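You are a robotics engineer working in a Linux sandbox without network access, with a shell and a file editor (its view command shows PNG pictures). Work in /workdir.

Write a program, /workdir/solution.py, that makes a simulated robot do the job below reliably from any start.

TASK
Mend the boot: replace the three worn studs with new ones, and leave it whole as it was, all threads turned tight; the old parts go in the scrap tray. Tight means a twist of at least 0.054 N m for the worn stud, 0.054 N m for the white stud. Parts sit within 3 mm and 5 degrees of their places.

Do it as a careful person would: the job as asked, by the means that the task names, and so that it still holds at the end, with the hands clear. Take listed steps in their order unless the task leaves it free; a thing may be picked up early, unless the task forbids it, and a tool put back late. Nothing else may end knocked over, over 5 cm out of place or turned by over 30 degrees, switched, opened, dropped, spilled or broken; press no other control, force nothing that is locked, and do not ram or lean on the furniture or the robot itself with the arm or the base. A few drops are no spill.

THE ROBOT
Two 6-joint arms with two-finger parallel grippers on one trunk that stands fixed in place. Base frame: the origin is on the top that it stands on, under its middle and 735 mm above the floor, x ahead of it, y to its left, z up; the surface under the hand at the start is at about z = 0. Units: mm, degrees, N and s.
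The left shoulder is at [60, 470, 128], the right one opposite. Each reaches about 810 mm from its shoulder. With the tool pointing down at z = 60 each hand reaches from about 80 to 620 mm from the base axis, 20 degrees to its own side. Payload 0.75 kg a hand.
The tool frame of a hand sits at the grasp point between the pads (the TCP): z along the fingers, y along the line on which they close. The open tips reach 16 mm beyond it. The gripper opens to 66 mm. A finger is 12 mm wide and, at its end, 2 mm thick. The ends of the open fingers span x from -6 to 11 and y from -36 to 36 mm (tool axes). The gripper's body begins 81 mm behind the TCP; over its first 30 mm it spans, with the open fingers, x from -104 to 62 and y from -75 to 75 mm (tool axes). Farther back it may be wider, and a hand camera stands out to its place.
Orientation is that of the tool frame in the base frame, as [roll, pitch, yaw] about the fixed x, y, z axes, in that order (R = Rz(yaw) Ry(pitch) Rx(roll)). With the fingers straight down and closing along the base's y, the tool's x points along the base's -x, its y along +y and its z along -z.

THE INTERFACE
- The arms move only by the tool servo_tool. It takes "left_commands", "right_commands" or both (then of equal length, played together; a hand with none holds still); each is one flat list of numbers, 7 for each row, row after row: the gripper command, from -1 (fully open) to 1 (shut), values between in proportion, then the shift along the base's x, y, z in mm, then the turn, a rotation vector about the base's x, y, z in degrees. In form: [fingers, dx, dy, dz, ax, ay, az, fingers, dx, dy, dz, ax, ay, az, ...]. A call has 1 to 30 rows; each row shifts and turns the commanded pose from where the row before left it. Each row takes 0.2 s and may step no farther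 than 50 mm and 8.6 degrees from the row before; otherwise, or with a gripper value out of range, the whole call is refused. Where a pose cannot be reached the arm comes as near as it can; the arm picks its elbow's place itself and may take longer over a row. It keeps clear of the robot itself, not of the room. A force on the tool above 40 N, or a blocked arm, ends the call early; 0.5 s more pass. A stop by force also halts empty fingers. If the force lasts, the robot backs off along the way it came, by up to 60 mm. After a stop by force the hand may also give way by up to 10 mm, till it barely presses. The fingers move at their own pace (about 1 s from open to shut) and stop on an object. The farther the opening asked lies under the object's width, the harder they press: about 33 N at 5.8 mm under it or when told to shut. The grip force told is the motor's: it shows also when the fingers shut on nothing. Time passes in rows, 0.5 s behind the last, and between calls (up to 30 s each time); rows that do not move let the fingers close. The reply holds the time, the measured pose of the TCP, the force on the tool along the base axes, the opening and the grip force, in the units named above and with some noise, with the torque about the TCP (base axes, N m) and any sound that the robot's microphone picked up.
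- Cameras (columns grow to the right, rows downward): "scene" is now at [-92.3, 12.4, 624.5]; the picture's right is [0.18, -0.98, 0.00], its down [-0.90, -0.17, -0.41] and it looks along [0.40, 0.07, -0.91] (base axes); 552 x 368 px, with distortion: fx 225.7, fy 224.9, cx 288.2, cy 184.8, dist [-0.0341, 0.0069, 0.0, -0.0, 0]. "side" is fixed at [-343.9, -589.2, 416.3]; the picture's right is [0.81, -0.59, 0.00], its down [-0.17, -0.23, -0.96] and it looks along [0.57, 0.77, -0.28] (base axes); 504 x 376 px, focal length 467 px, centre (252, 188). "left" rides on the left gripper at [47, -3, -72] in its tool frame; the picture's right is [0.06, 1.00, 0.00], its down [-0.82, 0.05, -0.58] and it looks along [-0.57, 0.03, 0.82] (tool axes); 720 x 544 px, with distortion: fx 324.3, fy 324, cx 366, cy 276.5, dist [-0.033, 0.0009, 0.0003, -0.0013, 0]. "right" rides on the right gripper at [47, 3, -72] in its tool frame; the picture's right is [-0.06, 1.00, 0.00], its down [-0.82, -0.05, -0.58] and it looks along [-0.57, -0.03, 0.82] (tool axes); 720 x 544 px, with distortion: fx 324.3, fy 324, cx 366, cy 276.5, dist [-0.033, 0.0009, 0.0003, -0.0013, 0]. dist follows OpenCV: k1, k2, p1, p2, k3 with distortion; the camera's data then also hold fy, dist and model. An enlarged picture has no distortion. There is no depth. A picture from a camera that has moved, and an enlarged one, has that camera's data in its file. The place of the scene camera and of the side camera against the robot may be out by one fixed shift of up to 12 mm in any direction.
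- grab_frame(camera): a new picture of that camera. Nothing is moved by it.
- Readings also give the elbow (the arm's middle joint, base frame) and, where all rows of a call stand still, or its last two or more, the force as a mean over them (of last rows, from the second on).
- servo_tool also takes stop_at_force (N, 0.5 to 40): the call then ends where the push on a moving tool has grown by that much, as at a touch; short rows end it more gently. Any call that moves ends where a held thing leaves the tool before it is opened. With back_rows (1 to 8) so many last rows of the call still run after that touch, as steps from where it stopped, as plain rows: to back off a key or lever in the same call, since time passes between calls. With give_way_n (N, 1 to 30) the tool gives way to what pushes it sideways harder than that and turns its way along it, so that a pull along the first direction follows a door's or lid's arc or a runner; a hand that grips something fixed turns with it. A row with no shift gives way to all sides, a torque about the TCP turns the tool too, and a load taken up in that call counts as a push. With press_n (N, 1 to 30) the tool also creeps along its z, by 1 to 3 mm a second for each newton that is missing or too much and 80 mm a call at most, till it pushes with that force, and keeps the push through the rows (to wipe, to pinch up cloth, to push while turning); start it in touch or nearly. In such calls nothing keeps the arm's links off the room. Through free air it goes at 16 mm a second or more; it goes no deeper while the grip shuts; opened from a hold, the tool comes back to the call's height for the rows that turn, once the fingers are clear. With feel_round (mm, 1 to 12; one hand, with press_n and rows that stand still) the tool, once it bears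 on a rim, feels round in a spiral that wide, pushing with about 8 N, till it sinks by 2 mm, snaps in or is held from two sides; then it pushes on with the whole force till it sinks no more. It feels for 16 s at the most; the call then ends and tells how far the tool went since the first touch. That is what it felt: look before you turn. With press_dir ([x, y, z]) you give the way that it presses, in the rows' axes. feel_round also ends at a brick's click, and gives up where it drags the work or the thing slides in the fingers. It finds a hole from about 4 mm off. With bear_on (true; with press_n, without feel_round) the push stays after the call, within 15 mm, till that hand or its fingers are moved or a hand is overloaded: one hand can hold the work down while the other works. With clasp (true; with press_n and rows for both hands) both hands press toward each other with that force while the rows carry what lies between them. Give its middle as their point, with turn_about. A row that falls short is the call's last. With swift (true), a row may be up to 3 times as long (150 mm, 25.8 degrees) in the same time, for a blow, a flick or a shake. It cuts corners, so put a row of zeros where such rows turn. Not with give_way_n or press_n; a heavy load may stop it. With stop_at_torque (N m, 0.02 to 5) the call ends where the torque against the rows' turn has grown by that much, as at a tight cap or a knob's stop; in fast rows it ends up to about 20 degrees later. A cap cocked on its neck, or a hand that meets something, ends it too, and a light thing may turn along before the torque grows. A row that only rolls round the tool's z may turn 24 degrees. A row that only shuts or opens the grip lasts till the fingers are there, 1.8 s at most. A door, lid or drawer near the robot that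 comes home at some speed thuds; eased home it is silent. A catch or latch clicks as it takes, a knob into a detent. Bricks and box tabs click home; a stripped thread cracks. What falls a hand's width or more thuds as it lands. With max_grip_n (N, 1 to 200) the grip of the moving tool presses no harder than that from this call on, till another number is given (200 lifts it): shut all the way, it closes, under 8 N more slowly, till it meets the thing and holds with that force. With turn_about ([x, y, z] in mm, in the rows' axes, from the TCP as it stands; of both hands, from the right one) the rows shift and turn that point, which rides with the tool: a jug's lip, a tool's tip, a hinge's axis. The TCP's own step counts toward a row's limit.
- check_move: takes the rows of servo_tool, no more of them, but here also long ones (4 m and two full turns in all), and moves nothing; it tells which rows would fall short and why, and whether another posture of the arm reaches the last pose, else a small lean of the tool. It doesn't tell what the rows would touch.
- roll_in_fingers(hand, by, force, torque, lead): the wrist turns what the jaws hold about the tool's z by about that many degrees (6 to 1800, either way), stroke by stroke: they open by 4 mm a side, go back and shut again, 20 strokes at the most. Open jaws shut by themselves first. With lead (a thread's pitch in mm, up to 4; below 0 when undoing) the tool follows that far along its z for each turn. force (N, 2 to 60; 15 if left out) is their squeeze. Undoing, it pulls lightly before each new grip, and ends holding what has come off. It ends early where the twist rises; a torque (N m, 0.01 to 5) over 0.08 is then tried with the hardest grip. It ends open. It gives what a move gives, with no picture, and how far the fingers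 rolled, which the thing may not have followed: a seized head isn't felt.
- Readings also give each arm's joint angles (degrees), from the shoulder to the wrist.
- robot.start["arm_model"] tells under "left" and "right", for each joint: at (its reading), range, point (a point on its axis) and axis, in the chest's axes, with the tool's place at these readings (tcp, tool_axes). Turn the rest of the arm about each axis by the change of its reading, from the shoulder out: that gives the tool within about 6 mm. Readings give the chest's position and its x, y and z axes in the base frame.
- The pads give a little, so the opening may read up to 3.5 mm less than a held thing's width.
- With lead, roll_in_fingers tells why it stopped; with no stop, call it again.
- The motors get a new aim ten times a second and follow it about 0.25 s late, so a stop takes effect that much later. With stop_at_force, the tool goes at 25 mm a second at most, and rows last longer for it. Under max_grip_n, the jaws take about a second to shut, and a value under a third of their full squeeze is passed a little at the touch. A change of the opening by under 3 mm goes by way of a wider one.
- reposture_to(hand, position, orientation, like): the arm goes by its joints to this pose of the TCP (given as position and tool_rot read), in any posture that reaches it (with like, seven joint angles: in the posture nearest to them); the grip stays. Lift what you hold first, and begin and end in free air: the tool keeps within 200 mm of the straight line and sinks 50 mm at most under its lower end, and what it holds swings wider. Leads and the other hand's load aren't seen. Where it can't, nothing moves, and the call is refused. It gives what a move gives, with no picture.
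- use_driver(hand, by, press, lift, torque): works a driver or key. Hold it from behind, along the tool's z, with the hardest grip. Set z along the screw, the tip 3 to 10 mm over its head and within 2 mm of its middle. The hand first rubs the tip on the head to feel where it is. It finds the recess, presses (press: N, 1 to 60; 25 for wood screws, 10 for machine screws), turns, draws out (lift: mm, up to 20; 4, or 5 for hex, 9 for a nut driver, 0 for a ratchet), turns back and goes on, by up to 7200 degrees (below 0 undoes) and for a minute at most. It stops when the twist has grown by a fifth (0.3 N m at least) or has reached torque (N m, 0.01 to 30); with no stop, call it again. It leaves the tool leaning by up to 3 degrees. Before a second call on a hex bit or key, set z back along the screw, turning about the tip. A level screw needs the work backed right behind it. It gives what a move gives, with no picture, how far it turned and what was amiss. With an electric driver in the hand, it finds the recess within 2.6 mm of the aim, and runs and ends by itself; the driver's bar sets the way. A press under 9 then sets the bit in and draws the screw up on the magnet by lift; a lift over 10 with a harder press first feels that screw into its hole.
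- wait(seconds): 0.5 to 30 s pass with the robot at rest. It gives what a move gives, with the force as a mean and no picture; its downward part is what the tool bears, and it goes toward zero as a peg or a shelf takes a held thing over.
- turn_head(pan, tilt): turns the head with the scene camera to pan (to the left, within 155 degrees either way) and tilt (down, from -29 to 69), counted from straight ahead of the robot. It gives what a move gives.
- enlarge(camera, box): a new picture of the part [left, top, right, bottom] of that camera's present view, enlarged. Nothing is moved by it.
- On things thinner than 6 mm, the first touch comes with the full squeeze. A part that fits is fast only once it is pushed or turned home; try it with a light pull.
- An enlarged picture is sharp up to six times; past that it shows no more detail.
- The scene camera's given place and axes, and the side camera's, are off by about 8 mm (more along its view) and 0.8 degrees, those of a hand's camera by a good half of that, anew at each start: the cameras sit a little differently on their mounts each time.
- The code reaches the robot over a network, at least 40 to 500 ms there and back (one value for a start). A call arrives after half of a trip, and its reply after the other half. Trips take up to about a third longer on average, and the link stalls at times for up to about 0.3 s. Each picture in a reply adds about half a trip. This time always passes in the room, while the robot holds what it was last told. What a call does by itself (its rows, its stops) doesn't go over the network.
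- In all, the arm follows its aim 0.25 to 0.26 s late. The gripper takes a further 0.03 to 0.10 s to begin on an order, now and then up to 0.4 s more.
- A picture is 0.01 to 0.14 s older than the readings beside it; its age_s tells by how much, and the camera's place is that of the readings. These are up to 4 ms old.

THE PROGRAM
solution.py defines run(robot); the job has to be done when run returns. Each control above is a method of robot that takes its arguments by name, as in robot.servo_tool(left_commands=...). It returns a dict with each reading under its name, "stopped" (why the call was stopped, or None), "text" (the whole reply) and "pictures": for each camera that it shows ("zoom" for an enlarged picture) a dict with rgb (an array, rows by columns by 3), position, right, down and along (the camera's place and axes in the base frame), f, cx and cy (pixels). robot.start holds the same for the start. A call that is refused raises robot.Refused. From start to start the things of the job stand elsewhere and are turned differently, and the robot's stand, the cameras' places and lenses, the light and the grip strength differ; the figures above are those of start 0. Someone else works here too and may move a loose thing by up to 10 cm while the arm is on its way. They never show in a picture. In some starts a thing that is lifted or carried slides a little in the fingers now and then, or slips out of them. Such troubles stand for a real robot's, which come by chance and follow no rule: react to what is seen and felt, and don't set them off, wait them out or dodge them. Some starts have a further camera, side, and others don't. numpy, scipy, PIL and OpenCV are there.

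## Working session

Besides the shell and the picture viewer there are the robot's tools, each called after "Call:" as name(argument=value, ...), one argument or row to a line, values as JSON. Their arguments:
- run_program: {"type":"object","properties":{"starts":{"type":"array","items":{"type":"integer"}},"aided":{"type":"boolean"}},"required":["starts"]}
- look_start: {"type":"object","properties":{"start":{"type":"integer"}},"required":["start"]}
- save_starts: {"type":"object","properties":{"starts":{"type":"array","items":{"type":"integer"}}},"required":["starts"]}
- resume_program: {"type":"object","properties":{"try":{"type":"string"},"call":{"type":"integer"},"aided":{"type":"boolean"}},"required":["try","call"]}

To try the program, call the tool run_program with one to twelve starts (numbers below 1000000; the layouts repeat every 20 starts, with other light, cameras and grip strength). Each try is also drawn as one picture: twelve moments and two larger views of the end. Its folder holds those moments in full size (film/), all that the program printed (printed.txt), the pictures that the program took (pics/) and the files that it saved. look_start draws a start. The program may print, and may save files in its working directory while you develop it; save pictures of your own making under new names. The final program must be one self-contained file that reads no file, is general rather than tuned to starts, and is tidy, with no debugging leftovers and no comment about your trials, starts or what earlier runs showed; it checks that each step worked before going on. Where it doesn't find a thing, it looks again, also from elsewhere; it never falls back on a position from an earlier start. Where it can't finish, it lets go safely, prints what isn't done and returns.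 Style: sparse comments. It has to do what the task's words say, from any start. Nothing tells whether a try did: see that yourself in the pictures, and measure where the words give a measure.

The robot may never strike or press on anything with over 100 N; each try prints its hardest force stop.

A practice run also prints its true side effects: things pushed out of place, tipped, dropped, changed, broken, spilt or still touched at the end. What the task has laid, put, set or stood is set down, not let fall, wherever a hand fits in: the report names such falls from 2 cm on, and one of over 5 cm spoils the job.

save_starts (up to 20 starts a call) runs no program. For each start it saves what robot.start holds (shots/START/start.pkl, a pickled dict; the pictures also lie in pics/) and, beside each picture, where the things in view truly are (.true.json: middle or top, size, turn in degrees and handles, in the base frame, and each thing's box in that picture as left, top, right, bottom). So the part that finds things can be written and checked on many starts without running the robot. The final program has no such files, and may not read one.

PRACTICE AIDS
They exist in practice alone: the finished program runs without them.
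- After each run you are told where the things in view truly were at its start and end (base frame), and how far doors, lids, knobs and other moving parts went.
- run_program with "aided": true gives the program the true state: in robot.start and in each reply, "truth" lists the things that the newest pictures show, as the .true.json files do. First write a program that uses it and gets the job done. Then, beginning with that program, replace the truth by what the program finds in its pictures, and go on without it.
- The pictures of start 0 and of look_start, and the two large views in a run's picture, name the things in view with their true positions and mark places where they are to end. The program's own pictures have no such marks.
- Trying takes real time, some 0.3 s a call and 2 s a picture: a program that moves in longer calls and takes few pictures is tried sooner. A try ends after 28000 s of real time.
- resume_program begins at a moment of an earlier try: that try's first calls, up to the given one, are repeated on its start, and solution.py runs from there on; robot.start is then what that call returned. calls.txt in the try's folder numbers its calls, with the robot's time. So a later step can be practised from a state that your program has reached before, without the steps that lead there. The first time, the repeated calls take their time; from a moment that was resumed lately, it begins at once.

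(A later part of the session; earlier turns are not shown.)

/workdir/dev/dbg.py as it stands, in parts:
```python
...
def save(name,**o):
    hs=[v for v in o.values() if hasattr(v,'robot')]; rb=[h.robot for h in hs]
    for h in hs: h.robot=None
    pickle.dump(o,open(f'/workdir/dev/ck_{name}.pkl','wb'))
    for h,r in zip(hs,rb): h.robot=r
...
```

Call:
run_program(
  starts=[133,135,272,267,140,147,155,191,216,329,153,160],
  aided=true,
)

```text
start 133: the program ran to its end; ended at 1153 s after 634 calls; force stops 6, the hardest at 45 N; side effects: none; picture: runs/043_start133/film.png
truly, at the start (base frame, mm): white stud middle [147.0, -161.0, 31.0], turned -90.0 degrees; white stud middle [186.0, -48.0, 140.0], turned -90.0 degrees; white stud middle [128.0, 10.0, 140.0], turned -90.0 degrees; white stud middle [147.0, -208.0, 31.0], turned -90.0 degrees; white stud middle [147.0, -255.0, 31.0], turned -90.0 degrees; white stud middle [178.0, 140.0, 140.0], turned -90.0 degrees; worn stud middle [134.0, -48.0, 137.0], turned -90.0 degrees; worn stud middle [186.0, 10.0, 137.0], turned -90.0 degrees; worn stud middle [135.0, 140.0, 137.0], turned -90.0 degrees; scrap tray top [157.0, 287.0, 12.0], turned -87.0 degrees; boot stand middle [157.0, 42.0, 71.0], turned -90.0 degrees; stud leaflet middle [489.0, 11.0, 133.0], turned -91.0 degrees; red work board middle [157.0, 42.0, 4.0], turned -90.0 degrees; stud block middle [147.0, -208.0, 16.0], turned -90.0 degrees; scrap tray middle [157.0, 287.0, 19.0], turned -87.0 degrees
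truly, at the end (base frame, mm): white stud middle [185.0, 9.0, 140.0], turned -113.0 degrees; white stud middle [185.0, -49.0, 140.0], turned -90.0 degrees; white stud middle [127.0, 9.0, 140.0], turned -90.0 degrees; white stud middle [133.0, -49.0, 140.0], turned 176.0 degrees; white stud middle [135.0, 139.0, 140.0], turned 162.0 degrees; white stud middle [178.0, 139.0, 140.0], turned -90.0 degrees; worn stud middle [176.0, 275.0, 20.0], turned 91.0 degrees; worn stud middle [152.0, 304.0, 20.0], turned 89.0 degrees; worn stud middle [150.0, 272.0, 21.0], turned 111.0 degrees; scrap tray top [159.0, 281.0, 12.0], turned -87.0 degrees; scrap tray middle [159.0, 281.0, 19.0], turned -87.0 degrees; stud block middle [147.0, -207.0, 16.0], turned -90.0 degrees
Trouble: the left arm was stopped in row 4 (left hand): the force on the tool passed its limit at 40 N (the readings are from after the stop); the commanded pose is now the measured one
Trouble: the left arm was stopped in row 4 (left hand): the force on the tool passed its limit at 40 N (the readings are from after the stop); the commanded pose is now the measured one
Trouble: the left arm was stopped in row 4 (left hand): the force on the tool passed its limit at 42 N (the readings are from after the stop); the commanded pose is now the measured one
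Trouble: the left arm was stopped in row 4 (left hand): the force on the tool passed its limit at 40 N (the readings are from after the stop); the commanded pose is now the measured one
Done: three new studs are tight, the worn ones lie in the tray.

start 135: the program ran to its end; ended at 892 s after 546 calls; force stops 0; side effects: none; picture: runs/043_start135/film.png
truly, at the start (base frame, mm): white stud middle [197.0, -161.0, 31.0], turned -90.0 degrees; white stud middle [236.0, -48.0, 140.0], turned -90.0 degrees; white stud middle [178.0, 10.0, 140.0], turned -90.0 degrees; white stud middle [197.0, -208.0, 31.0], turned -90.0 degrees; white stud middle [197.0, -255.0, 31.0], turned -90.0 degrees; white stud middle [228.0, 140.0, 140.0], turned -90.0 degrees; worn stud middle [184.0, -48.0, 137.0], turned -90.0 degrees; worn stud middle [236.0, 10.0, 137.0], turned -90.0 degrees; worn stud middle [185.0, 140.0, 137.0], turned -90.0 degrees; scrap tray top [223.0, 236.0, 12.0], turned 178.0 degrees; boot stand middle [207.0, 42.0, 71.0], turned -90.0 degrees; red work board middle [207.0, 42.0, 4.0], turned -90.0 degrees; stud block middle [197.0, -208.0, 16.0], turned -90.0 degrees; scrap tray middle [223.0, 236.0, 19.0], turned 178.0 degrees; stud leaflet middle [493.0, 32.0, 133.0], turned -83.0 degrees
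truly, at the end (base frame, mm): white stud middle [235.0, 10.0, 140.0], turned -116.0 degrees; white stud middle [235.0, -48.0, 140.0], turned -90.0 degrees; white stud middle [177.0, 10.0, 140.0], turned -90.0 degrees; white stud middle [183.0, -48.0, 140.0], turned 129.0 degrees; white stud middle [185.0, 140.0, 140.0], turned 162.0 degrees; white stud middle [228.0, 140.0, 140.0], turned -90.0 degrees; worn stud middle [209.0, 247.0, 21.0], turned 18.0 degrees; worn stud middle [236.0, 250.0, 20.0], turned -151.0 degrees; worn stud middle [251.0, 239.0, 20.0], turned -153.0 degrees; scrap tray top [224.0, 234.0, 12.0], turned 178.0 degrees; scrap tray middle [224.0, 234.0, 19.0], turned 178.0 degrees; stud block middle [197.0, -208.0, 16.0], turned -90.0 degrees; boot stand middle [207.0, 42.0, 71.0], turned -90.0 degrees
Done: three new studs are tight, the worn ones lie in the tray.

start 272: the program ran to its end; ended at 980 s after 603 calls; force stops 1, the hardest at 42 N; side effects: none; picture: runs/043_start272/film.png
truly, at the start (base frame, mm): white stud middle [147.0, -161.0, 31.0], turned -90.0 degrees; white stud middle [186.0, -48.0, 140.0], turned -90.0 degrees; white stud middle [128.0, 10.0, 140.0], turned -90.0 degrees; white stud middle [147.0, -208.0, 31.0], turned -90.0 degrees; white stud middle [147.0, -255.0, 31.0], turned -90.0 degrees; white stud middle [178.0, 140.0, 140.0], turned -90.0 degrees; worn stud middle [134.0, -48.0, 137.0], turned -90.0 degrees; worn stud middle [186.0, 10.0, 137.0], turned -90.0 degrees; worn stud middle [135.0, 140.0, 137.0], turned -90.0 degrees; scrap tray top [157.0, 287.0, 12.0], turned -87.0 degrees; stud leaflet middle [428.0, 42.0, 133.0], turned -103.0 degrees; boot stand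 middle [157.0, 42.0, 71.0], turned -90.0 degrees; stud block middle [147.0, -208.0, 16.0], turned -90.0 degrees; scrap tray middle [157.0, 287.0, 19.0], turned -87.0 degrees; red work board middle [157.0, 42.0, 4.0], turned -90.0 degrees
truly, at the end (base frame, mm): white stud middle [185.0, 8.0, 140.0], turned -111.0 degrees; white stud middle [185.0, -50.0, 140.0], turned -90.0 degrees; white stud middle [127.0, 9.0, 140.0], turned -90.0 degrees; white stud middle [133.0, -49.0, 140.0], turned 73.0 degrees; white stud middle [135.0, 139.0, 140.0], turned 140.0 degrees; white stud middle [178.0, 138.0, 140.0], turned -90.0 degrees; worn stud middle [174.0, 273.0, 20.0], turned 158.0 degrees; worn stud middle [167.0, 302.0, 20.0], turned 99.0 degrees; worn stud middle [144.0, 287.0, 20.0], turned 117.0 degrees; scrap tray top [158.0, 285.0, 12.0], turned -87.0 degrees; scrap tray middle [158.0, 285.0, 19.0], turned -87.0 degrees; stud block middle [147.0, -208.0, 16.0], turned -90.0 degrees; stud leaflet middle [428.0, 42.0, 133.0], turned -103.0 degrees
Trouble: the left arm was stopped in row 4 (left hand): the force on the tool passed its limit at 42 N (the readings are from after the stop); the commanded pose is now the measured one
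Done: three new studs are tight, the worn ones lie in the tray.

start 267: the program ran to its end; ended at 1169 s after 620 calls; force stops 0; side effects: none; picture: runs/043_start267/film.png
truly, at the start (base frame, mm): white stud middle [247.0, -161.0, 31.0], turned -90.0 degrees; white stud middle [286.0, -48.0, 140.0], turned -90.0 degrees; white stud middle [228.0, 10.0, 140.0], turned -90.0 degrees; white stud middle [247.0, -208.0, 31.0], turned -90.0 degrees; white stud middle [247.0, -255.0, 31.0], turned -90.0 degrees; white stud middle [278.0, 140.0, 140.0], turned -90.0 degrees; worn stud middle [234.0, -48.0, 137.0], turned -90.0 degrees; worn stud middle [286.0, 10.0, 137.0], turned -90.0 degrees; worn stud middle [235.0, 140.0, 137.0], turned -90.0 degrees; scrap tray top [384.0, 110.0, 9.0], turned -76.0 degrees; boot stand middle [257.0, 42.0, 71.0], turned -90.0 degrees; stud block middle [247.0, -208.0, 16.0], turned -90.0 degrees; red work board middle [257.0, 42.0, 4.0], turned -90.0 degrees; scrap tray middle [385.0, 110.0, 16.0], turned -76.0 degrees; stud leaflet middle [567.0, 112.0, 133.0], turned -93.0 degrees
truly, at the end (base frame, mm): white stud middle [285.0, 10.0, 140.0], turned -121.0 degrees; white stud middle [285.0, -48.0, 140.0], turned -90.0 degrees; white stud middle [227.0, 10.0, 140.0], turned -90.0 degrees; white stud middle [233.0, -48.0, 140.0], turned -177.0 degrees; white stud middle [235.0, 140.0, 140.0], turned 169.0 degrees; white stud middle [278.0, 140.0, 140.0], turned -90.0 degrees; worn stud middle [404.0, 94.0, 15.0], turned -178.0 degrees; worn stud middle [408.0, 142.0, 15.0], turned 129.0 degrees; worn stud middle [414.0, 116.0, 16.0], turned 76.0 degrees; scrap tray top [386.0, 107.0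, 9.0], turned -77.0 degrees; stud block middle [247.0, -208.0, 16.0], turned -90.0 degrees; scrap tray middle [386.0, 107.0, 16.0], turned -77.0 degrees; boot stand middle [256.0, 42.0, 71.0], turned -90.0 degrees
Done: three new studs are tight, the worn ones lie in the tray.

start 140: the program ran to its end; ended at 361 s after 207 calls; force stops 8, the hardest at 41 N; side effects: worn stud3 is still touched; picture: runs/043_start140/film.png
truly, at the start (base frame, mm): white stud middle [147.0, -161.0, 31.0], turned -90.0 degrees; white stud middle [186.0, -48.0, 140.0], turned -90.0 degrees; white stud middle [128.0, 10.0, 140.0], turned -90.0 degrees; white stud middle [147.0, -208.0, 31.0], turned -90.0 degrees; white stud middle [147.0, -255.0, 31.0], turned -90.0 degrees; white stud middle [178.0, 140.0, 140.0], turned -90.0 degrees; worn stud middle [134.0, -48.0, 137.0], turned -90.0 degrees; worn stud middle [186.0, 10.0, 137.0], turned -90.0 degrees; worn stud middle [135.0, 140.0, 137.0], turned -90.0 degrees; scrap tray top [157.0, 287.0, 12.0], turned -87.0 degrees; stud leaflet middle [419.0, -56.0, 133.0], turned -99.0 degrees; boot stand middle [157.0, 42.0, 71.0], turned -90.0 degrees; stud block middle [147.0, -208.0, 16.0], turned -90.0 degrees; scrap tray middle [157.0, 287.0, 19.0], turned -87.0 degrees; red work board middle [157.0, 42.0, 4.0], turned -90.0 degrees
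truly, at the end (base frame, mm): white stud middle [147.0, -161.0, 31.0], turned -90.0 degrees; white stud middle [186.0, -48.0, 140.0], turned -90.0 degrees; white stud middle [128.0, 10.0, 140.0], turned -90.0 degrees; white stud middle [147.0, -208.0, 31.0], turned -90.0 degrees; white stud middle [147.0, -255.0, 31.0], turned -90.0 degrees; white stud middle [178.0, 140.0, 140.0], turned -90.0 degrees; worn stud middle [134.0, -48.0, 137.0], turned -90.0 degrees; worn stud middle [167.0, 306.0, 192.0], turned 85.0 degrees; worn stud middle [135.0, 140.0, 137.0], turned -90.0 degrees; scrap tray top [160.0, 283.0, 12.0], turned -88.0 degrees; scrap tray middle [160.0, 283.0, 19.0], turned -88.0 degrees; boot stand middle [157.0, 42.0, 71.0], turned -90.0 degrees; red work board middle [157.0, 42.0, 4.0], turned -90.0 degrees; stud block middle [147.0, -208.0, 16.0], turned -90.0 degrees; stud leaflet middle [419.0, -56.0, 133.0], turned -99.0 degrees
Trouble: the left arm was stopped in row 4 (left hand): the force on the tool passed its limit at 40 N (the readings are from after the stop); the commanded pose is now the measured one
Trouble: the left arm was stopped in row 4 (left hand): the force on the tool passed its limit at 40 N (the readings are from after the stop); the commanded pose is now the measured one
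Trouble: the left arm was stopped in row 4 (left hand): the force on the tool passed its limit at 40 N (the readings are from after the stop); the commanded pose is now the measured one
Trouble: the left arm was stopped in row 4 (left hand): the force on the tool passed its limit at 40 N (the readings are from after the stop); the commanded pose is now the measured one
Trouble: the left arm was stopped in row 4 (left hand): the force on the tool passed its limit at 41 N (the readings are from after the stop); the commanded pose is now the measured one
Trouble: the left arm was stopped in row 4 (left hand): the force on the tool passed its limit at 40 N (the readings are from after the stop); the commanded pose is now the measured one
Trouble: the left arm was stopped in row 4 (left hand): the force on the tool passed its limit at 40 N (the readings are from after the stop); the commanded pose is now the measured one
Trouble: the left arm was stopped in row 4 (left hand): the force on the tool passed its limit at 40 N (the readings are from after the stop); the commanded pose is now the measured one
Not done: 3 worn studs not in the tray; 3 seats without a tight new stud

start 147: the program ran to its end; ended at 1023 s after 605 calls; force stops 0; side effects: none; picture: runs/043_start147/film.png
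truly, at the start (base frame, mm): white stud middle [247.0, -161.0, 31.0], turned -90.0 degrees; white stud middle [286.0, -48.0, 140.0], turned -90.0 degrees; white stud middle [228.0, 10.0, 140.0], turned -90.0 degrees; white stud middle [247.0, -208.0, 31.0], turned -90.0 degrees; white stud middle [247.0, -255.0, 31.0], turned -90.0 degrees; white stud middle [278.0, 140.0, 140.0], turned -90.0 degrees; worn stud middle [234.0, -48.0, 137.0], turned -90.0 degrees; worn stud middle [286.0, 10.0, 137.0], turned -90.0 degrees; worn stud middle [235.0, 140.0, 137.0], turned -90.0 degrees; scrap tray top [384.0, 110.0, 9.0], turned -76.0 degrees; boot stand middle [257.0, 42.0, 71.0], turned -90.0 degrees; stud block middle [247.0, -208.0, 16.0], turned -90.0 degrees; red work board middle [257.0, 42.0, 4.0], turned -90.0 degrees; scrap tray middle [385.0, 110.0, 16.0], turned -76.0 degrees; stud leaflet middle [567.0, 112.0, 133.0], turned -93.0 degrees
truly, at the end (base frame, mm): white stud middle [285.0, 10.0, 140.0], turned -121.0 degrees; white stud middle [285.0, -48.0, 140.0], turned -90.0 degrees; white stud middle [227.0, 10.0, 140.0], turned -90.0 degrees; white stud middle [233.0, -48.0, 140.0], turned -179.0 degrees; white stud middle [235.0, 140.0, 140.0], turned 168.0 degrees; white stud middle [278.0, 140.0, 140.0], turned -90.0 degrees; worn stud middle [409.0, 96.0, 15.0], turned -180.0 degrees; worn stud middle [410.0, 138.0, 16.0], turned 14.0 degrees; worn stud middle [402.0, 116.0, 15.0], turned 126.0 degrees; scrap tray top [386.0, 109.0, 9.0], turned -77.0 degrees; stud block middle [247.0, -208.0, 16.0], turned -90.0 degrees; scrap tray middle [387.0, 109.0, 16.0], turned -77.0 degrees; boot stand middle [257.0, 42.0, 71.0], turned -90.0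 degrees
Done: three new studs are tight, the worn ones lie in the tray.

start 155: the program ran to its end; ended at 1061 s after 552 calls; force stops 0; side effects: none; picture: runs/043_start155/film.png
truly, at the start (base frame, mm): white stud middle [197.0, -161.0, 31.0], turned -90.0 degrees; white stud middle [236.0, -48.0, 140.0], turned -90.0 degrees; white stud middle [178.0, 10.0, 140.0], turned -90.0 degrees; white stud middle [197.0, -208.0, 31.0], turned -90.0 degrees; white stud middle [197.0, -255.0, 31.0], turned -90.0 degrees; white stud middle [228.0, 140.0, 140.0], turned -90.0 degrees; worn stud middle [184.0, -48.0, 137.0], turned -90.0 degrees; worn stud middle [236.0, 10.0, 137.0], turned -90.0 degrees; worn stud middle [185.0, 140.0, 137.0], turned -90.0 degrees; scrap tray top [223.0, 236.0, 12.0], turned 178.0 degrees; boot stand middle [207.0, 42.0, 71.0], turned -90.0 degrees; red work board middle [207.0, 42.0, 4.0], turned -90.0 degrees; stud block middle [197.0, -208.0, 16.0], turned -90.0 degrees; stud leaflet middle [493.0, 32.0, 133.0], turned -83.0 degrees; scrap tray middle [223.0, 236.0, 19.0], turned 178.0 degrees
truly, at the end (base frame, mm): white stud middle [235.0, 10.0, 140.0], turned -116.0 degrees; white stud middle [235.0, -48.0, 140.0], turned -90.0 degrees; white stud middle [177.0, 10.0, 140.0], turned -90.0 degrees; white stud middle [183.0, -48.0, 140.0], turned 67.0 degrees; white stud middle [185.0, 140.0, 140.0], turned 162.0 degrees; white stud middle [228.0, 140.0, 140.0], turned -90.0 degrees; worn stud middle [204.0, 252.0, 20.0], turned 22.0 degrees; worn stud middle [237.0, 248.0, 20.0], turned -157.0 degrees; worn stud middle [257.0, 250.0, 20.0], turned 112.0 degrees; scrap tray top [226.0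, 233.0, 12.0], turned 177.0 degrees; scrap tray middle [226.0, 233.0, 19.0], turned 177.0 degrees; stud block middle [197.0, -208.0, 16.0], turned -90.0 degrees; boot stand middle [207.0, 42.0, 71.0], turned -90.0 degrees
Done: three new studs are tight, the worn ones lie in the tray.

start 191: the program ran to its end; ended at 871 s after 506 calls; force stops 1, the hardest at 46 N; side effects: none; picture: runs/043_start191/film.png
truly, at the start (base frame, mm): white stud middle [147.0, -211.0, 31.0], turned -90.0 degrees; white stud middle [186.0, -98.0, 140.0], turned -90.0 degrees; white stud middle [128.0, -40.0, 140.0], turned -90.0 degrees; white stud middle [147.0, -258.0, 31.0], turned -90.0 degrees; white stud middle [147.0, -305.0, 31.0], turned -90.0 degrees; white stud middle [178.0, 90.0, 140.0], turned -90.0 degrees; worn stud middle [134.0, -98.0, 137.0], turned -90.0 degrees; worn stud middle [186.0, -40.0, 137.0], turned -90.0 degrees; worn stud middle [135.0, 90.0, 137.0], turned -90.0 degrees; scrap tray top [157.0, 237.0, 12.0], turned -87.0 degrees; stud leaflet middle [483.0, -68.0, 133.0], turned -93.0 degrees; stud block middle [147.0, -258.0, 16.0], turned -90.0 degrees; boot stand middle [157.0, -8.0, 71.0], turned -90.0 degrees; red work board middle [157.0, -8.0, 4.0], turned -90.0 degrees; scrap tray middle [157.0, 237.0, 19.0], turned -87.0 degrees
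truly, at the end (base frame, mm): white stud middle [148.0, -211.0, 31.0], turned -91.0 degrees; white stud middle [186.0, -99.0, 140.0], turned -90.0 degrees; white stud middle [128.0, -40.0, 140.0], turned -90.0 degrees; white stud middle [147.0, -259.0, 31.0], turned -90.0 degrees; white stud middle [135.0, 90.0, 140.0], turned 114.0 degrees; white stud middle [178.0, 89.0, 140.0], turned -90.0 degrees; worn stud middle [168.0, 218.0, 21.0], turned 164.0 degrees; worn stud middle [161.0, 260.0, 20.0], turned 69.0 degrees; worn stud middle [148.0, 225.0, 21.0], turned 115.0 degrees; scrap tray top [158.0, 232.0, 12.0], turned -87.0 degrees; stud block middle [147.0, -258.0, 16.0], turned -90.0 degrees; scrap tray middle [158.0, 232.0, 19.0], turned -87.0 degrees; stud leaflet middle [483.0, -68.0, 133.0], turned -93.0 degrees
Trouble: the stud block is not where it was
Trouble: the stud block is not where it was
Trouble: the stud block is not where it was
Trouble: the stud block is not where it was
Trouble: the right camera does not find the stud block
Trouble: the stud block is not where it was
Not done: 2 seats without a tight new stud

start 216: the program ran to its end; ended at 1238 s after 678 calls; force stops 0; side effects: none; picture: runs/043_start216/film.png
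truly, at the start (base frame, mm): white stud middle [297.0, -211.0, 31.0], turned -90.0 degrees; white stud middle [336.0, -98.0, 140.0], turned -90.0 degrees; white stud middle [278.0, -40.0, 140.0], turned -90.0 degrees; white stud middle [297.0, -258.0, 31.0], turned -90.0 degrees; white stud middle [297.0, -305.0, 31.0], turned -90.0 degrees; white stud middle [328.0, 90.0, 140.0], turned -90.0 degrees; worn stud middle [284.0, -98.0, 137.0], turned -90.0 degrees; worn stud middle [336.0, -40.0, 137.0], turned -90.0 degrees; worn stud middle [285.0, 90.0, 137.0], turned -90.0 degrees; scrap tray top [307.0, 237.0, 12.0], turned -87.0 degrees; boot stand middle [307.0, -8.0, 71.0], turned -90.0 degrees; stud block middle [297.0, -258.0, 16.0], turned -90.0 degrees; red work board middle [307.0, -8.0, 4.0], turned -90.0 degrees; scrap tray middle [307.0, 237.0, 19.0], turned -87.0 degrees; stud leaflet middle [572.0, 80.0, 133.0], turned -91.0 degrees
truly, at the end (base frame, mm): white stud middle [334.0, -40.0, 140.0], turned -124.0 degrees; white stud middle [334.0, -98.0, 140.0], turned -90.0 degrees; white stud middle [276.0, -40.0, 140.0], turned -90.0 degrees; white stud middle [283.0, 90.0, 140.0], turned 88.0 degrees; white stud middle [282.0, -98.0, 140.0], turned 116.0 degrees; white stud middle [326.0, 90.0, 140.0], turned -90.0 degrees; worn stud middle [317.0, 221.0, 20.0], turned 177.0 degrees; worn stud middle [303.0, 259.0, 20.0], turned 165.0 degrees; worn stud middle [299.0, 229.0, 21.0], turned 121.0 degrees; scrap tray top [308.0, 236.0, 12.0], turned -87.0 degrees; stud block middle [297.0, -258.0, 16.0], turned -90.0 degrees; scrap tray middle [308.0, 236.0, 19.0], turned -87.0 degrees
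Trouble: a seat of the stud block does not hold what it should
Trouble: a seat of the stud block does not hold what it should
Trouble: a seat of the stud block does not hold what it should
Trouble: a seat of the stud block does not hold what it should
Done: three new studs are tight, the worn ones lie in the tray.

start 329: the program ran to its end; ended at 1109 s after 689 calls; force stops 0; side effects: none; picture: runs/043_start329/film.png
truly, at the start (base frame, mm): white stud middle [297.0, -161.0, 31.0], turned -90.0 degrees; white stud middle [336.0, -48.0, 140.0], turned -90.0 degrees; white stud middle [278.0, 10.0, 140.0], turned -90.0 degrees; white stud middle [297.0, -208.0, 31.0], turned -90.0 degrees; white stud middle [297.0, -255.0, 31.0], turned -90.0 degrees; white stud middle [328.0, 140.0, 140.0], turned -90.0 degrees; worn stud middle [284.0, -48.0, 137.0], turned -90.0 degrees; worn stud middle [336.0, 10.0, 137.0], turned -90.0 degrees; worn stud middle [285.0, 140.0, 137.0], turned -90.0 degrees; scrap tray top [307.0, 287.0, 12.0], turned -87.0 degrees; boot stand middle [307.0, 42.0, 71.0], turned -90.0 degrees; stud block middle [297.0, -208.0, 16.0], turned -90.0 degrees; red work board middle [307.0, 42.0, 4.0], turned -90.0 degrees; scrap tray middle [307.0, 287.0, 19.0], turned -87.0 degrees; stud leaflet middle [587.0, 139.0, 133.0], turned -101.0 degrees
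truly, at the end (base frame, mm): white stud middle [335.0, 12.0, 140.0], turned -171.0 degrees; white stud middle [334.0, -46.0, 140.0], turned -90.0 degrees; white stud middle [277.0, 13.0, 140.0], turned -90.0 degrees; white stud middle [282.0, -45.0, 140.0], turned 174.0 degrees; white stud middle [285.0, 143.0, 140.0], turned -125.0 degrees; white stud middle [328.0, 142.0, 140.0], turned -90.0 degrees; worn stud middle [323.0, 279.0, 20.0], turned 167.0 degrees; worn stud middle [302.0, 298.0, 20.0], turned 116.0 degrees; worn stud middle [306.0, 265.0, 20.0], turned -156.0 degrees; scrap tray top [310.0, 286.0, 12.0], turned -87.0 degrees; scrap tray middle [310.0, 286.0, 19.0], turned -87.0 degrees; stud block middle [297.0, -208.0, 16.0], turned -90.0 degrees; boot stand middle [306.0, 44.0, 71.0], turned -90.0 degrees
Done: three new studs are tight, the worn ones lie in the tray.

start 153: the program ran to its end; ended at 407 s after 200 calls; force stops 8, the hardest at 45 N; side effects: worn stud3 is still touched; picture: runs/043_start153/film.png
truly, at the start (base frame, mm): white stud middle [147.0, -161.0, 31.0], turned -90.0 degrees; white stud middle [186.0, -48.0, 140.0], turned -90.0 degrees; white stud middle [128.0, 10.0, 140.0], turned -90.0 degrees; white stud middle [147.0, -208.0, 31.0], turned -90.0 degrees; white stud middle [147.0, -255.0, 31.0], turned -90.0 degrees; white stud middle [178.0, 140.0, 140.0], turned -90.0 degrees; worn stud middle [134.0, -48.0, 137.0], turned -90.0 degrees; worn stud middle [186.0, 10.0, 137.0], turned -90.0 degrees; worn stud middle [135.0, 140.0, 137.0], turned -90.0 degrees; scrap tray top [157.0, 287.0, 12.0], turned -87.0 degrees; boot stand middle [157.0, 42.0, 71.0], turned -90.0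 degrees; red work board middle [157.0, 42.0, 4.0], turned -90.0 degrees; stud block middle [147.0, -208.0, 16.0], turned -90.0 degrees; stud leaflet middle [489.0, 11.0, 133.0], turned -91.0 degrees; scrap tray middle [157.0, 287.0, 19.0], turned -87.0 degrees
truly, at the end (base frame, mm): white stud middle [147.0, -161.0, 31.0], turned -90.0 degrees; white stud middle [186.0, -48.0, 140.0], turned -90.0 degrees; white stud middle [128.0, 10.0, 140.0], turned -90.0 degrees; white stud middle [147.0, -208.0, 31.0], turned -90.0 degrees; white stud middle [147.0, -255.0, 31.0], turned -90.0 degrees; white stud middle [178.0, 140.0, 140.0], turned -90.0 degrees; worn stud middle [134.0, -48.0, 137.0], turned -90.0 degrees; worn stud middle [144.0, 310.0, 187.0], turned 91.0 degrees; worn stud middle [135.0, 140.0, 137.0], turned -90.0 degrees; scrap tray top [159.0, 283.0, 12.0], turned -87.0 degrees; scrap tray middle [159.0, 283.0, 19.0], turned -87.0 degrees; boot stand middle [157.0, 42.0, 71.0], turned -90.0 degrees; red work board middle [157.0, 42.0, 4.0], turned -90.0 degrees; stud block middle [147.0, -208.0, 16.0], turned -90.0 degrees
Trouble: the left arm was stopped in row 4 (left hand): the force on the tool passed its limit at 43 N (the readings are from after the stop); the commanded pose is now the measured one
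Trouble: the left arm was stopped in row 4 (left hand): the force on the tool passed its limit at 45 N (the readings are from after the stop); the commanded pose is now the measured one
Trouble: the left arm was stopped in row 4 (left hand): the force on the tool passed its limit at 40 N (the readings are from after the stop); the commanded pose is now the measured one
Trouble: the left arm was stopped in row 4 (left hand): the force on the tool passed its limit at 42 N (the readings are from after the stop); the commanded pose is now the measured one
Trouble: the left arm was stopped in row 4 (left hand): the force on the tool passed its limit at 44 N (the readings are from after the stop); the commanded pose is now the measured one
Trouble: the left arm was stopped in row 4 (left hand): the force on the tool passed its limit at 42 N (the readings are from after the stop); the commanded pose is now the measured one
Trouble: the left arm was stopped in row 4 (left hand): the force on the tool passed its limit at 43 N (the readings are from after the stop); the commanded pose is now the measured one
Trouble: the left arm was stopped in row 4 (left hand): the force on the tool passed its limit at 42 N (the readings are from after the stop); the commanded pose is now the measured one
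Not done: 3 worn studs not in the tray; 3 seats without a tight new stud

start 160: the program ran to its end; ended at 1085 s after 620 calls; force stops 3, the hardest at 40 N; side effects: none; picture: runs/043_start160/film.png
truly, at the start (base frame, mm): white stud middle [147.0, -161.0, 31.0], turned -90.0 degrees; white stud middle [186.0, -48.0, 140.0], turned -90.0 degrees; white stud middle [128.0, 10.0, 140.0], turned -90.0 degrees; white stud middle [147.0, -208.0, 31.0], turned -90.0 degrees; white stud middle [147.0, -255.0, 31.0], turned -90.0 degrees; white stud middle [178.0, 140.0, 140.0], turned -90.0 degrees; worn stud middle [134.0, -48.0, 137.0], turned -90.0 degrees; worn stud middle [186.0, 10.0, 137.0], turned -90.0 degrees; worn stud middle [135.0, 140.0, 137.0], turned -90.0 degrees; scrap tray top [157.0, 287.0, 12.0], turned -87.0 degrees; boot stand middle [157.0, 42.0, 71.0], turned -90.0 degrees; stud leaflet middle [419.0, -55.0, 133.0], turned -99.0 degrees; stud block middle [147.0, -208.0, 16.0], turned -90.0 degrees; red work board middle [157.0, 42.0, 4.0], turned -90.0 degrees; scrap tray middle [157.0, 287.0, 19.0], turned -87.0 degrees
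truly, at the end (base frame, mm): white stud middle [185.0, 10.0, 140.0], turned -123.0 degrees; white stud middle [185.0, -48.0, 140.0], turned -90.0 degrees; white stud middle [127.0, 10.0, 140.0], turned -90.0 degrees; white stud middle [133.0, -48.0, 140.0], turned 78.0 degrees; white stud middle [135.0, 140.0, 140.0], turned 156.0 degrees; white stud middle [178.0, 140.0, 140.0], turned -90.0 degrees; worn stud middle [182.0, 264.0, 20.0], turned 160.0 degrees; worn stud middle [172.0, 299.0, 20.0], turned 83.0 degrees; worn stud middle [147.0, 282.0, 20.0], turned 16.0 degrees; scrap tray top [160.0, 281.0, 12.0], turned -87.0 degrees; scrap tray middle [160.0, 281.0, 19.0], turned -87.0 degrees; stud block middle [147.0, -208.0, 16.0], turned -90.0 degrees; stud leaflet middle [419.0, -55.0, 133.0], turned -99.0 degrees
Trouble: the left arm was stopped in row 4 (left hand): the force on the tool passed its limit at 40 N (the readings are from after the stop); the commanded pose is now the measured one
Trouble: the left arm was stopped in row 4 (left hand): the force on the tool passed its limit at 40 N (the readings are from after the stop); the commanded pose is now the measured one
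Trouble: the left arm was stopped in row 4 (left hand): the force on the tool passed its limit at 40 N (the readings are from after the stop); the commanded pose is now the measured one
Done: three new studs are tight, the worn ones lie in the tray.
```

```bash
cd /workdir; for s in 140 272; do echo == $s; grep -n -m1 "STOP" -B16 -A2 runs/043_start$s/log.txt | grep -vE "colour|pic |HELD" | cut -c1-200; done; echo; for s in 135 267 216 329; do echo == $s; grep -B7 "set down" runs/043_start$s/log.txt | grep -E "push|set down" | cut -c1-70 | tr '\n' ' ' | sed 's/  */ /g; s/push -8.0//g; s/ 15\.[0-9]//g'; echo; done
```

```text
== 140
95-== step ('left', 'worn') [('worn', True), ('new', True), ('new', True), (None, False), ('worn', True), ('new', True)]
96-scrap [161.77 307.25  31.9 ] 38.15 [  1.29   2.36 -55.98]
99-   load (np.float64(0.5), 1, 0) [-0.17 -0.05  0.38  0.15  0.7  -0.55] 0.82 [ 0.44  0.05 15.57] 0.6
100-   near tray 0.08 152.0 297.0 [152. 288.   0.] [([157.0, 287.0, 19.0], -87.0)]
103-      try 0 [ -1.01   2.65 -14.29] want [-0.13 -0.06  3.12 -0.09 -5.07 -0.16] got [-0.31 -0.74  2.96  0.01 -5.22 -0.37] lag [-1.55 -0.25 -0.55 -0.25 -0.15  0.15] q [-13.81 137.9 ]
104-   settled 1 [-1.61  1.85 -2.79  0.89  0.46 -0.03]
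105-   push -8.0 -7.4 15.5
106-   push -8.0 -7.3 15.5
107-   push -8.0 -6.6 15.5
108-   push -8.0 -5.4 15.5
110-   push -8.0 -3.0 15.5
111:   STOP stopped in row 4 (left hand): the force on the tool passed its limit at 40 N (the readings are from after the stop); the commanded pose is now the measured one
112-      attempt:506 > work:482 > advance:429 > scrap:405 > set_down:381 > push:280 > move:240
113-      at 148.3 [166.18 305.4   30.19] [('white', [147.0, -161.0, 31.0], -90.0, 0), ('white', [186.0, -48.0, 140.0], -90.0, 0), ('white', [128.0, 10.0, 140.0], -90.0, 0), ('white', [147.0, -208.0, 
== 272
105-   load (np.float64(1.0), 4, 0) [ 0.32 -0.24 -0.41 -0.05 -0.24 -0.28] 0.74 [-0.48  0.24 20.  ] -0.6
106-   near tray 0.04 155.0 294.0 [158. 288.   0.] [([157.0, 287.0, 19.0], -87.0)]
109-      try 0 [ -2.     1.93 -15.3 ] want [ 0.07  0.13  3.19  0.13 -5.27  0.35] got [ 0.01  0.07  2.86  0.32 -5.13  0.48] lag [-1.55 -0.25 -0.55 -0.25 -0.15  0.15] q [-13.42 137.12]
110-   settled 1 [-0.6   1.73 -1.5   0.29  0.01 -0.3 ]
111-   push -8.0 -8.0 15.4
112-   push -8.0 -7.1 15.4
113-   push -8.0 -7.7 15.4
115-   push -8.0 -3.8 15.4
117-   push -8.0 -2.7 15.4
119-   push -8.0 -2.3 15.4
120:   STOP stopped in row 4 (left hand): the force on the tool passed its limit at 42 N (the readings are from after the stop); the commanded pose is now the measured one
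121-      attempt:506 > work:482 > advance:429 > scrap:405 > set_down:381 > push:280 > move:240
122-      at 154.2 [170.47 302.32  27.83] [('white', [147.0, -161.0, 31.0], -90.0, 0), ('white', [186.0, -48.0, 140.0], -90.0, 0), ('white', [128.0, 10.0, 140.0], -90.0, 0), ('white', [147.0, -208.0, 

== 135
  -9.4  -8.9  -7.9  -3.2  0.0 set down [-2.27 2.92 2.64 -4.12 -2.28 -0.07] [('worn ', [237.0, 2  -8.8  -7.9  -8.5  -2.0  -0.6 set down [-1.07 2.93 2.06 -4.52 -2.88 0.24] [('worn ', [210.0, 2  -7.5  -4.2  -0.9 set down [ -6.47 6.43 -12.26 -1.4 -1.55 -0.57] [('worn ', [21 
== 267
  -7.6  -9.8  -8.6  -3.1  -0.2 set down [-3.74 3.14 3.03 -1.22 -1.39 0.26] [('worn ', [393.0, 1  -5.8  -9.8  -7.1  -0.4 set down [-0.14 -0.1 -2.5 -3.62 -3.6 -0.2 ] [('worn ', [397.0, 9  -8.4  -10.7  -8.6  -3.9  -0.1 set down [-0.28 -0.63 3.82 -2.72 -2.58 0.03] [('worn ', [403.0, 9 
== 216
  -7.8  -7.5  -7.4  -2.6  -1.0 set down [-5.45 5.53 -1.54 -2.62 -2.92 0.05] [('worn ', [299.0, 2  -8.6  -8.4  -3.7  -0.6 set down [-0.36 0.56 -3.23 -2.62 -2.62 0.06] [('worn ', [318.0, 2  -7.1  -6.6  -7.2  -5.7  -1.4 set down [-4.53 6.38 0.71 -2.01 -2.65 0.46] [('worn ', [317.0, 2 
== 329
  -8.0  -7.6  -8.1  -4.6  -1.0 set down [-3.7 1.16 2.6 -3. -3.68 0. ] [('worn ', [299.0, 3  -7.3  -7.6  -8.1  -2.4  0.0 set down [-2.88 0.83 0.85 -2.79 -3.14 -0.23] [('worn ', [322.0, 2  -9.4  -7.7  -6.6  -1.8 set down [-0.28 -0.55 0.48 -2.98 -3.61 0.29] [('worn ', [322.0, 2 
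```

```bash
cd /workdir; for s in 191 216; do echo == $s; grep -nE "stud block|^fetch|locate|STOP| > |KIND|colour \[ *0\. " runs/043_start$s/log.txt | cut -c1-170 | tail -n +9 | head -60; done
```

```text
== 191
18:   KIND boot [-23. -90.   0.] unknown -> worn
20:   KIND boot [ 29. -90.   0.] unknown -> new
22:   KIND boot [-29. -32.   0.] unknown -> new
24:   KIND boot [ 29. -32.   0.] unknown -> worn
26:   KIND boot [-21.5  98.    0. ] unknown -> worn
28:   KIND boot [21.5 98.   0. ] unknown -> new
345:   STOP stopped in row 1 (left hand): the force on the tool passed its limit at 46 N (the readings are from after the stop); the commanded pose is now the measured on
351:look right stud block [-0.74  2.51  1.29  0.99 -2.65 -0.01] 0.81 -> [-0.32  0.86 -0.69] [ 2.24 -3.49  2.76]
353:   colour [  0.  -47.1] new [-0.    0.01  0.38] [-0.    0.01  0.34] 1.55
354:   colour [0. 0.] new [-0.    0.01  0.33] [0.   0.01 0.39] 1.4
355:   colour [ 0.  47.1] new [-0.    0.01  0.38] [-0.    0.01  0.41] 1.57
356:fetch [  0.  -47.1   0. ] 60.0 8 72.76
357:look right stud block [ 2.74 -0.13  0.54  0.21 -0.16  0.24] 0.81 -> [ 2.42  0.73 -0.16] [ 2.45 -3.65  2.99]
359:   colour [  0.  -47.1] new [-0.    0.19  0.54] [-0.    0.19  0.62] 2.24
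362:look right stud block [ 0.53 -0.67  2.09 -0.01  0.51  0.14] 0.6 -> [2.95 0.06 1.94] [ 2.46 -3.14  3.12]
366:look right stud block [ 0.49  0.54 -0.19 -0.49  0.32 -0.04] 0.69 -> [3.45 0.59 1.75] [ 1.99 -2.8   3.09]
495:look right stud block [-0.28  0.25 -2.58  1.62 -2.86  1.95] 0.76 -> [ 0.11  0.24 -3.6 ] [ 3.11 -3.54  3.48]
497:   colour [  0.  -47.1] None [-0.    0.    0.02] [-0.   -0.02 -0.  ] 0.15
498:   colour [0. 0.] new [-0.    0.    0.33] [-0.    0.    0.36] 1.35
499:   colour [ 0.  47.1] new [-0.    0.    0.32] [-0.    0.    0.35] 1.34
500:fetch [0. 0. 0.] 0.0 0 41.75
501:look right stud block [ 4.46  0.26 -3.62  1.76  0.05  0.23] 0.45 -> [ 4.57  0.5  -7.22] [ 4.88 -3.54  3.65]
503:look right stud block [ 3.12  1.46 -2.42 -0.05  0.28  0.02] 0.44 -> [ 3.23  1.7  -6.02] [ 3.07 -3.26  3.49]
505:      attempt:506 > work:482 > advance:442 > fetch:300 > hover:146
518:look right stud block [-1.26  0.02 -3.52  1.33 -2.58  1.17] 0.72 -> [ 0.23 -0.11 -4.44] [ 3.22 -3.6   3.51]
520:   colour [  0.  -47.1] None [-0.    0.    0.02] [-0.   -0.02  0.01] 0.14
521:   colour [0. 0.] new [0.   0.   0.32] [-0.    0.    0.34] 1.3
522:   colour [ 0.  47.1] new [-0.   0.   0.3] [-0.    0.    0.34] 1.26
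523:fetch [0. 0. 0.] 0.0 0 41.75
524:look right stud block [ 3.1  -0.94 -2.24  2.85 -0.47  1.39] 0.4 -> [ 3.33 -1.05 -6.68] [ 6.09 -4.12  4.82]
526:look right stud block [ 1.2  -0.08  0.39  0.75 -0.26  1.04] 0.3 -> [ 1.43 -0.19 -4.05] [ 3.99 -3.85  4.53]
528:      attempt:506 > work:482 > advance:442 > fetch:300 > hover:146
541:look right stud block [-1.24  0.51 -3.03  1.19 -2.49  1.16] 0.75 -> [-0.18 -0.04 -4.1 ] [ 3.17 -3.64  3.52]
543:   colour [  0.  -47.1] None [-0.   -0.    0.02] [-0.   -0.01  0.01] 0.15
544:   colour [0. 0.] new [-0.    0.    0.33] [0.   0.   0.35] 1.34
545:   colour [ 0.  47.1] new [-0.   -0.    0.32] [-0.    0.    0.36] 1.34
546:fetch [0. 0. 0.] 0.0 0 41.75
547:look right stud block [ 4.44  0.68 -3.24  1.47  0.17  0.1 ] 0.43 -> [ 4.27  0.64 -7.34] [ 4.66 -3.51  3.57]
549:look right stud block [ 1.79  0.03 -0.28  0.57 -0.13  0.83] 0.33 -> [ 1.62 -0.01 -4.38] [ 3.77 -3.76  4.33]
551:      attempt:506 > work:482 > advance:442 > fetch:300 > hover:146
564:look right stud block [-0.29  0.05 -2.97  1.11 -2.33  1.13] 0.7 -> [ 0.38 -0.08 -4.06] [ 3.27 -3.51  3.51]
566:   colour [  0.  -47.1] None [-0.    0.    0.03] [-0.   -0.01 -0.  ] 0.15
567:   colour [0. 0.] new [-0.    0.    0.31] [-0.    0.    0.33] 1.28
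568:   colour [ 0.  47.1] new [-0.    0.    0.32] [-0.    0.    0.34] 1.3
569:fetch [0. 0. 0.] 0.0 0 41.75
570:look right stud block [ 4.25  1.04 -3.51  1.33  0.12  0.16] 0.42 -> [ 4.63  0.96 -7.57] [ 4.6  -3.43  3.63]
572:look right stud block [ 1.31 -0.13  0.36  0.7  -0.25  0.98] 0.31 -> [ 1.68 -0.21 -3.7 ] [ 3.99 -3.75  4.48]
574:      attempt:506 > work:482 > advance:442 > fetch:300 > hover:146
587:look right stud block [-1.04 -0.35 -3.41  1.55 -2.5   1.2 ] 0.69 -> [ 0.31 -0.24 -4.19] [ 3.4  -3.55  3.56]
589:locate [[   0.48  155.   -270.      0.  ]]
590:look right stud block [ 1.48 -9.6  -4.49  2.15 -1.83  1.23] 0.52 -> [ 2.83 -9.48 -5.27] [ 4.01 -2.89  3.58]
592:locate [[   0.47  155.   -273.      0.  ]]
593:look right stud block [ -8.01  -7.86 -14.16   2.69  -5.82   1.43] 0.42 -> [ -6.66  -7.75 -14.94] [ 4.47 -6.89  3.84]
595:      attempt:506 > work:482 > advance:442 > fetch:281 > survey:118
608:look right stud block [-0.32 -9.82 -2.56  1.23 -2.88  0.92] 0.82 -> [ 0.91 -9.99 -3.23] [ 3.01 -3.96  3.45]
610:   colour [  0.  -47.1] None [-0.   -0.    0.02] [-0.   -0.03  0.  ] 0.16
611:   colour [0. 0.] new [-0.    0.02  0.32] [-0.    0.03  0.43] 1.39
612:   colour [ 0.  47.1] new [-0.    0.02  0.36] [-0.    0.02  0.43] 1.52
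613:fetch [0. 0. 0.] 0.0 0 41.96
614:look right stud block [ 0.66  2.48  4.1  -1.75 -0.17 -0.59] 0.43 -> [0.66 2.48 0.86] [ 1.23 -4.09  2.92]
== 216
16:   KIND boot [-23. -90.   0.] unknown -> worn
18:   KIND boot [ 29. -90.   0.] unknown -> new
20:   KIND boot [-29. -32.   0.] unknown -> new
22:   KIND boot [ 29. -32.   0.] unknown -> worn
24:   KIND boot [-21.5  98.    0. ] unknown -> worn
26:   KIND boot [21.5 98.   0. ] unknown -> new
372:look right stud block [-0.34  2.1   0.74  0.64 -0.11  0.39] 0.98 -> [ 0.48  0.54 -0.12] [-2.09 -2.12  6.17]
374:   colour [  0.  -47.1] new [0.   0.15 0.38] [-0.02  0.15  0.41] 1.91
375:   colour [0. 0.] new [-0.03  0.17  0.43] [-0.01  0.23  0.52] 1.94
376:   colour [ 0.  47.1] new [0.05 0.24 0.51] [0.06 0.31 0.61] 2.04
377:fetch [0. 0. 0.] 63.0 20 49.5
378:look right stud block [-1.19  2.48 -1.62 -0.09 -0.29  0.52] 0.95 -> [-0.71  3.02 -1.74] [-2.18 -2.41  6.69]
380:   colour [0. 0.] new [0.15 0.4  0.73] [0.26 0.54 0.93] 2.71
383:look right stud block [ 0.64 -0.27 -0.36 -0.04 -0.04  0.21] 0.91 -> [-0.07  2.75 -2.1 ] [-2.22 -2.46  6.9 ]
387:look right stud block [ 0.05  0.29 -0.1   0.07  0.12  0.17] 0.76 -> [-0.03  3.04 -2.2 ] [-2.14 -2.35  7.08]
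515:look right stud block [ 0.59 -0.19  4.05  0.28  0.92  1.17] 0.97 -> [1.78 0.41 0.07] [-2.01 -1.44  6.22]
517:   colour [  0.  -47.1] new [-0.02  0.18  0.42] [-0.1   0.01  0.2 ] 2.01
518:   colour [0. 0.] None [-0.01 -0.01 -0.03] [-0.19 -0.17 -0.16] -0.03
519:   colour [ 0.  47.1] new [0.02 0.25 0.53] [0.02 0.26 0.53] 2.19
520:fetch [  0.  -47.1   0. ] 57.0 0 68.21
521:look right stud block [ 0.79  2.1  -3.64  0.47  0.18  0.51] 0.74 -> [ 2.56  2.51 -3.57] [-1.53 -1.29  6.73]
523:   colour [  0.  -47.1] new [0.12 0.37 0.7 ] [0.26 0.55 0.91] 2.71
526:look right stud block [-0.1  -0.69  0.55 -0.02 -0.11  0.02] 0.74 -> [ 2.47  1.82 -3.03] [-1.56 -1.4   6.75]
530:look right stud block [ 0.5   0.62 -0.15  0.07 -0.27  0.07] 0.7 -> [ 2.96  2.44 -3.18] [-1.51 -1.67  6.81]
637:look right stud block [1.66 0.62 0.72 1.23 0.39 0.3 ] 0.95 -> [ 3.71 -0.24  0.14] [-1.64 -0.58  6.35]
639:   colour [  0.  -47.1] None [-0.03 -0.04 -0.02] [-0.25 -0.23 -0.21] 0.09
640:   colour [0. 0.] None [-0.01 -0.02 -0.04] [-0.2  -0.18 -0.17] -0.02
641:   colour [ 0.  47.1] new [0.01 0.23 0.52] [0.01 0.23 0.49] 2.1
642:fetch [ 0.  47.1  0. ] -63.0 0 14.52
643:look right stud block [-0.45  0.08 -1.34 -0.45 -0.38  0.34] 0.93 -> [ 3.26 -0.16 -1.21] [-2.11 -0.94  6.69]
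645:   colour [ 0.  47.1] new [-0.07 -0.02  0.15] [-0.13 -0.05  0.09] 1.16
646:      attempt:506 > work:482 > advance:442 > fetch:300 > hover:148
659:look right stud block [ 1.67  1.33  0.32 -0.44  1.13  1.28] 0.89 -> [ 3.61  0.82 -0.26] [-2.04 -0.71  6.16]
661:   colour [  0.  -47.1] None [-0.03 -0.04 -0.03] [-0.24 -0.24 -0.22] 0.06
662:   colour [0. 0.] None [-0.02 -0.03 -0.06] [-0.24 -0.22 -0.22] -0.07
663:   colour [ 0.  47.1] new [0.   0.19 0.46] [0.01 0.24 0.5 ] 1.95
664:fetch [ 0.  47.1  0. ] -63.0 0 14.52
665:look right stud block [-0.47 -0.81 -1.02 -0.19 -0.45  0.54] 0.94 -> [ 3.14  0.01 -1.28] [-2.24 -1.17  6.69]
667:   colour [ 0.  47.1] new [-0.07 -0.01  0.16] [-0.12 -0.06  0.06] 1.14
668:      attempt:506 > work:482 > advance:442 > fetch:300 > hover:148
681:look right stud block [ 1.32  1.05  0.85 -0.38  1.05  1.29] 0.92 -> [ 3.21  0.56 -0.07] [-2.02 -0.8   6.23]
683:   colour [  0.  -47.1] None [-0.04 -0.04 -0.02] [-0.23 -0.2  -0.19] 0.1
684:   colour [0. 0.] None [-0.02 -0.03 -0.04] [-0.19 -0.15 -0.13] -0.02
685:   colour [ 0.  47.1] new [0.01 0.24 0.51] [0.01 0.24 0.51] 2.11
686:fetch [ 0.  47.1  0. ] -63.0 0 14.52
687:look right stud block [-0.43 -0.59 -1.43 -0.17 -0.42  0.47] 0.94 -> [ 2.78 -0.02 -1.5 ] [-2.21 -1.22  6.69]
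689:   colour [ 0.  47.1] new [-0.08 -0.02  0.17] [-0.15 -0.06  0.08] 1.21
690:      attempt:506 > work:482 > advance:442 > fetch:300 > hover:148
703:look right stud block [ 1.39  0.11  1.17 -0.21  1.1   1.34] 0.97 -> [ 3.1  -0.45 -0.14] [-1.77 -0.78  6.24]
705:   colour [  0.  -47.1] None [-0.03 -0.03 -0.03] [-0.19 -0.16 -0.16] 0.05
706:   colour [0. 0.] None [-0.02 -0.03 -0.05] [-0.25 -0.23 -0.22] -0.05
707:   colour [ 0.  47.1] new [0.   0.2  0.46] [0.01 0.23 0.49] 1.93
708:fetch [ 0.  47.1  0. ] -63.0 0 14.52
709:look right stud block [-0.25  0.04 -1.09 -0.21 -0.5   0.45] 0.93 -> [ 2.85 -0.42 -1.22] [-2.   -1.28  6.69]
711:   colour [ 0.  47.1] new [-0.06  0.    0.18] [-0.16 -0.08  0.08] 1.18
712:      attempt:506 > work:482 > advance:442 > fetch:300 > hover:148
725:look right stud block [ 1.98 -0.05  1.1  -0.06  1.12  1.48] 0.98 -> [ 3.52 -0.51  0.19] [-1.62 -0.81  6.32]
727:   colour [  0.  -47.1] None [-0.04 -0.04 -0.03] [-0.22 -0.2  -0.16] 0.06
728:   colour [0. 0.] None [-0.02 -0.03 -0.06] [-0.16 -0.13 -0.12] -0.07
729:   colour [ 0.  47.1] new [0.01 0.24 0.52] [0.01 0.23 0.48] 2.12
```

```bash
cd /workdir; p() { sed -n "$2p" runs/043_start$1/log.txt | awk '{printf "runs/043_start'$1'/v%03d.jpg\n",$2}'; }; F="$(p 191 496) $(p 191 502) $(p 191 504) $(p 191 594) $(p 216 638) $(p 216 644)"; echo $F; python3 - $F <<'E'
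import sys
from PIL import Image
ims=[Image.open(f) for f in sys.argv[1:]]
o=Image.new('RGB',(1440,1200))
for k,i in enumerate(ims): o.paste(i,(k%2*720,k//2*400))
o.save('/workdir/dev/scratch/blk.png')
E
```

```text
runs/043_start191/v054.jpg runs/043_start191/v055.jpg runs/043_start191/v056.jpg runs/043_start191/v072.jpg runs/043_start216/v069.jpg runs/043_start216/v070.jpg
```

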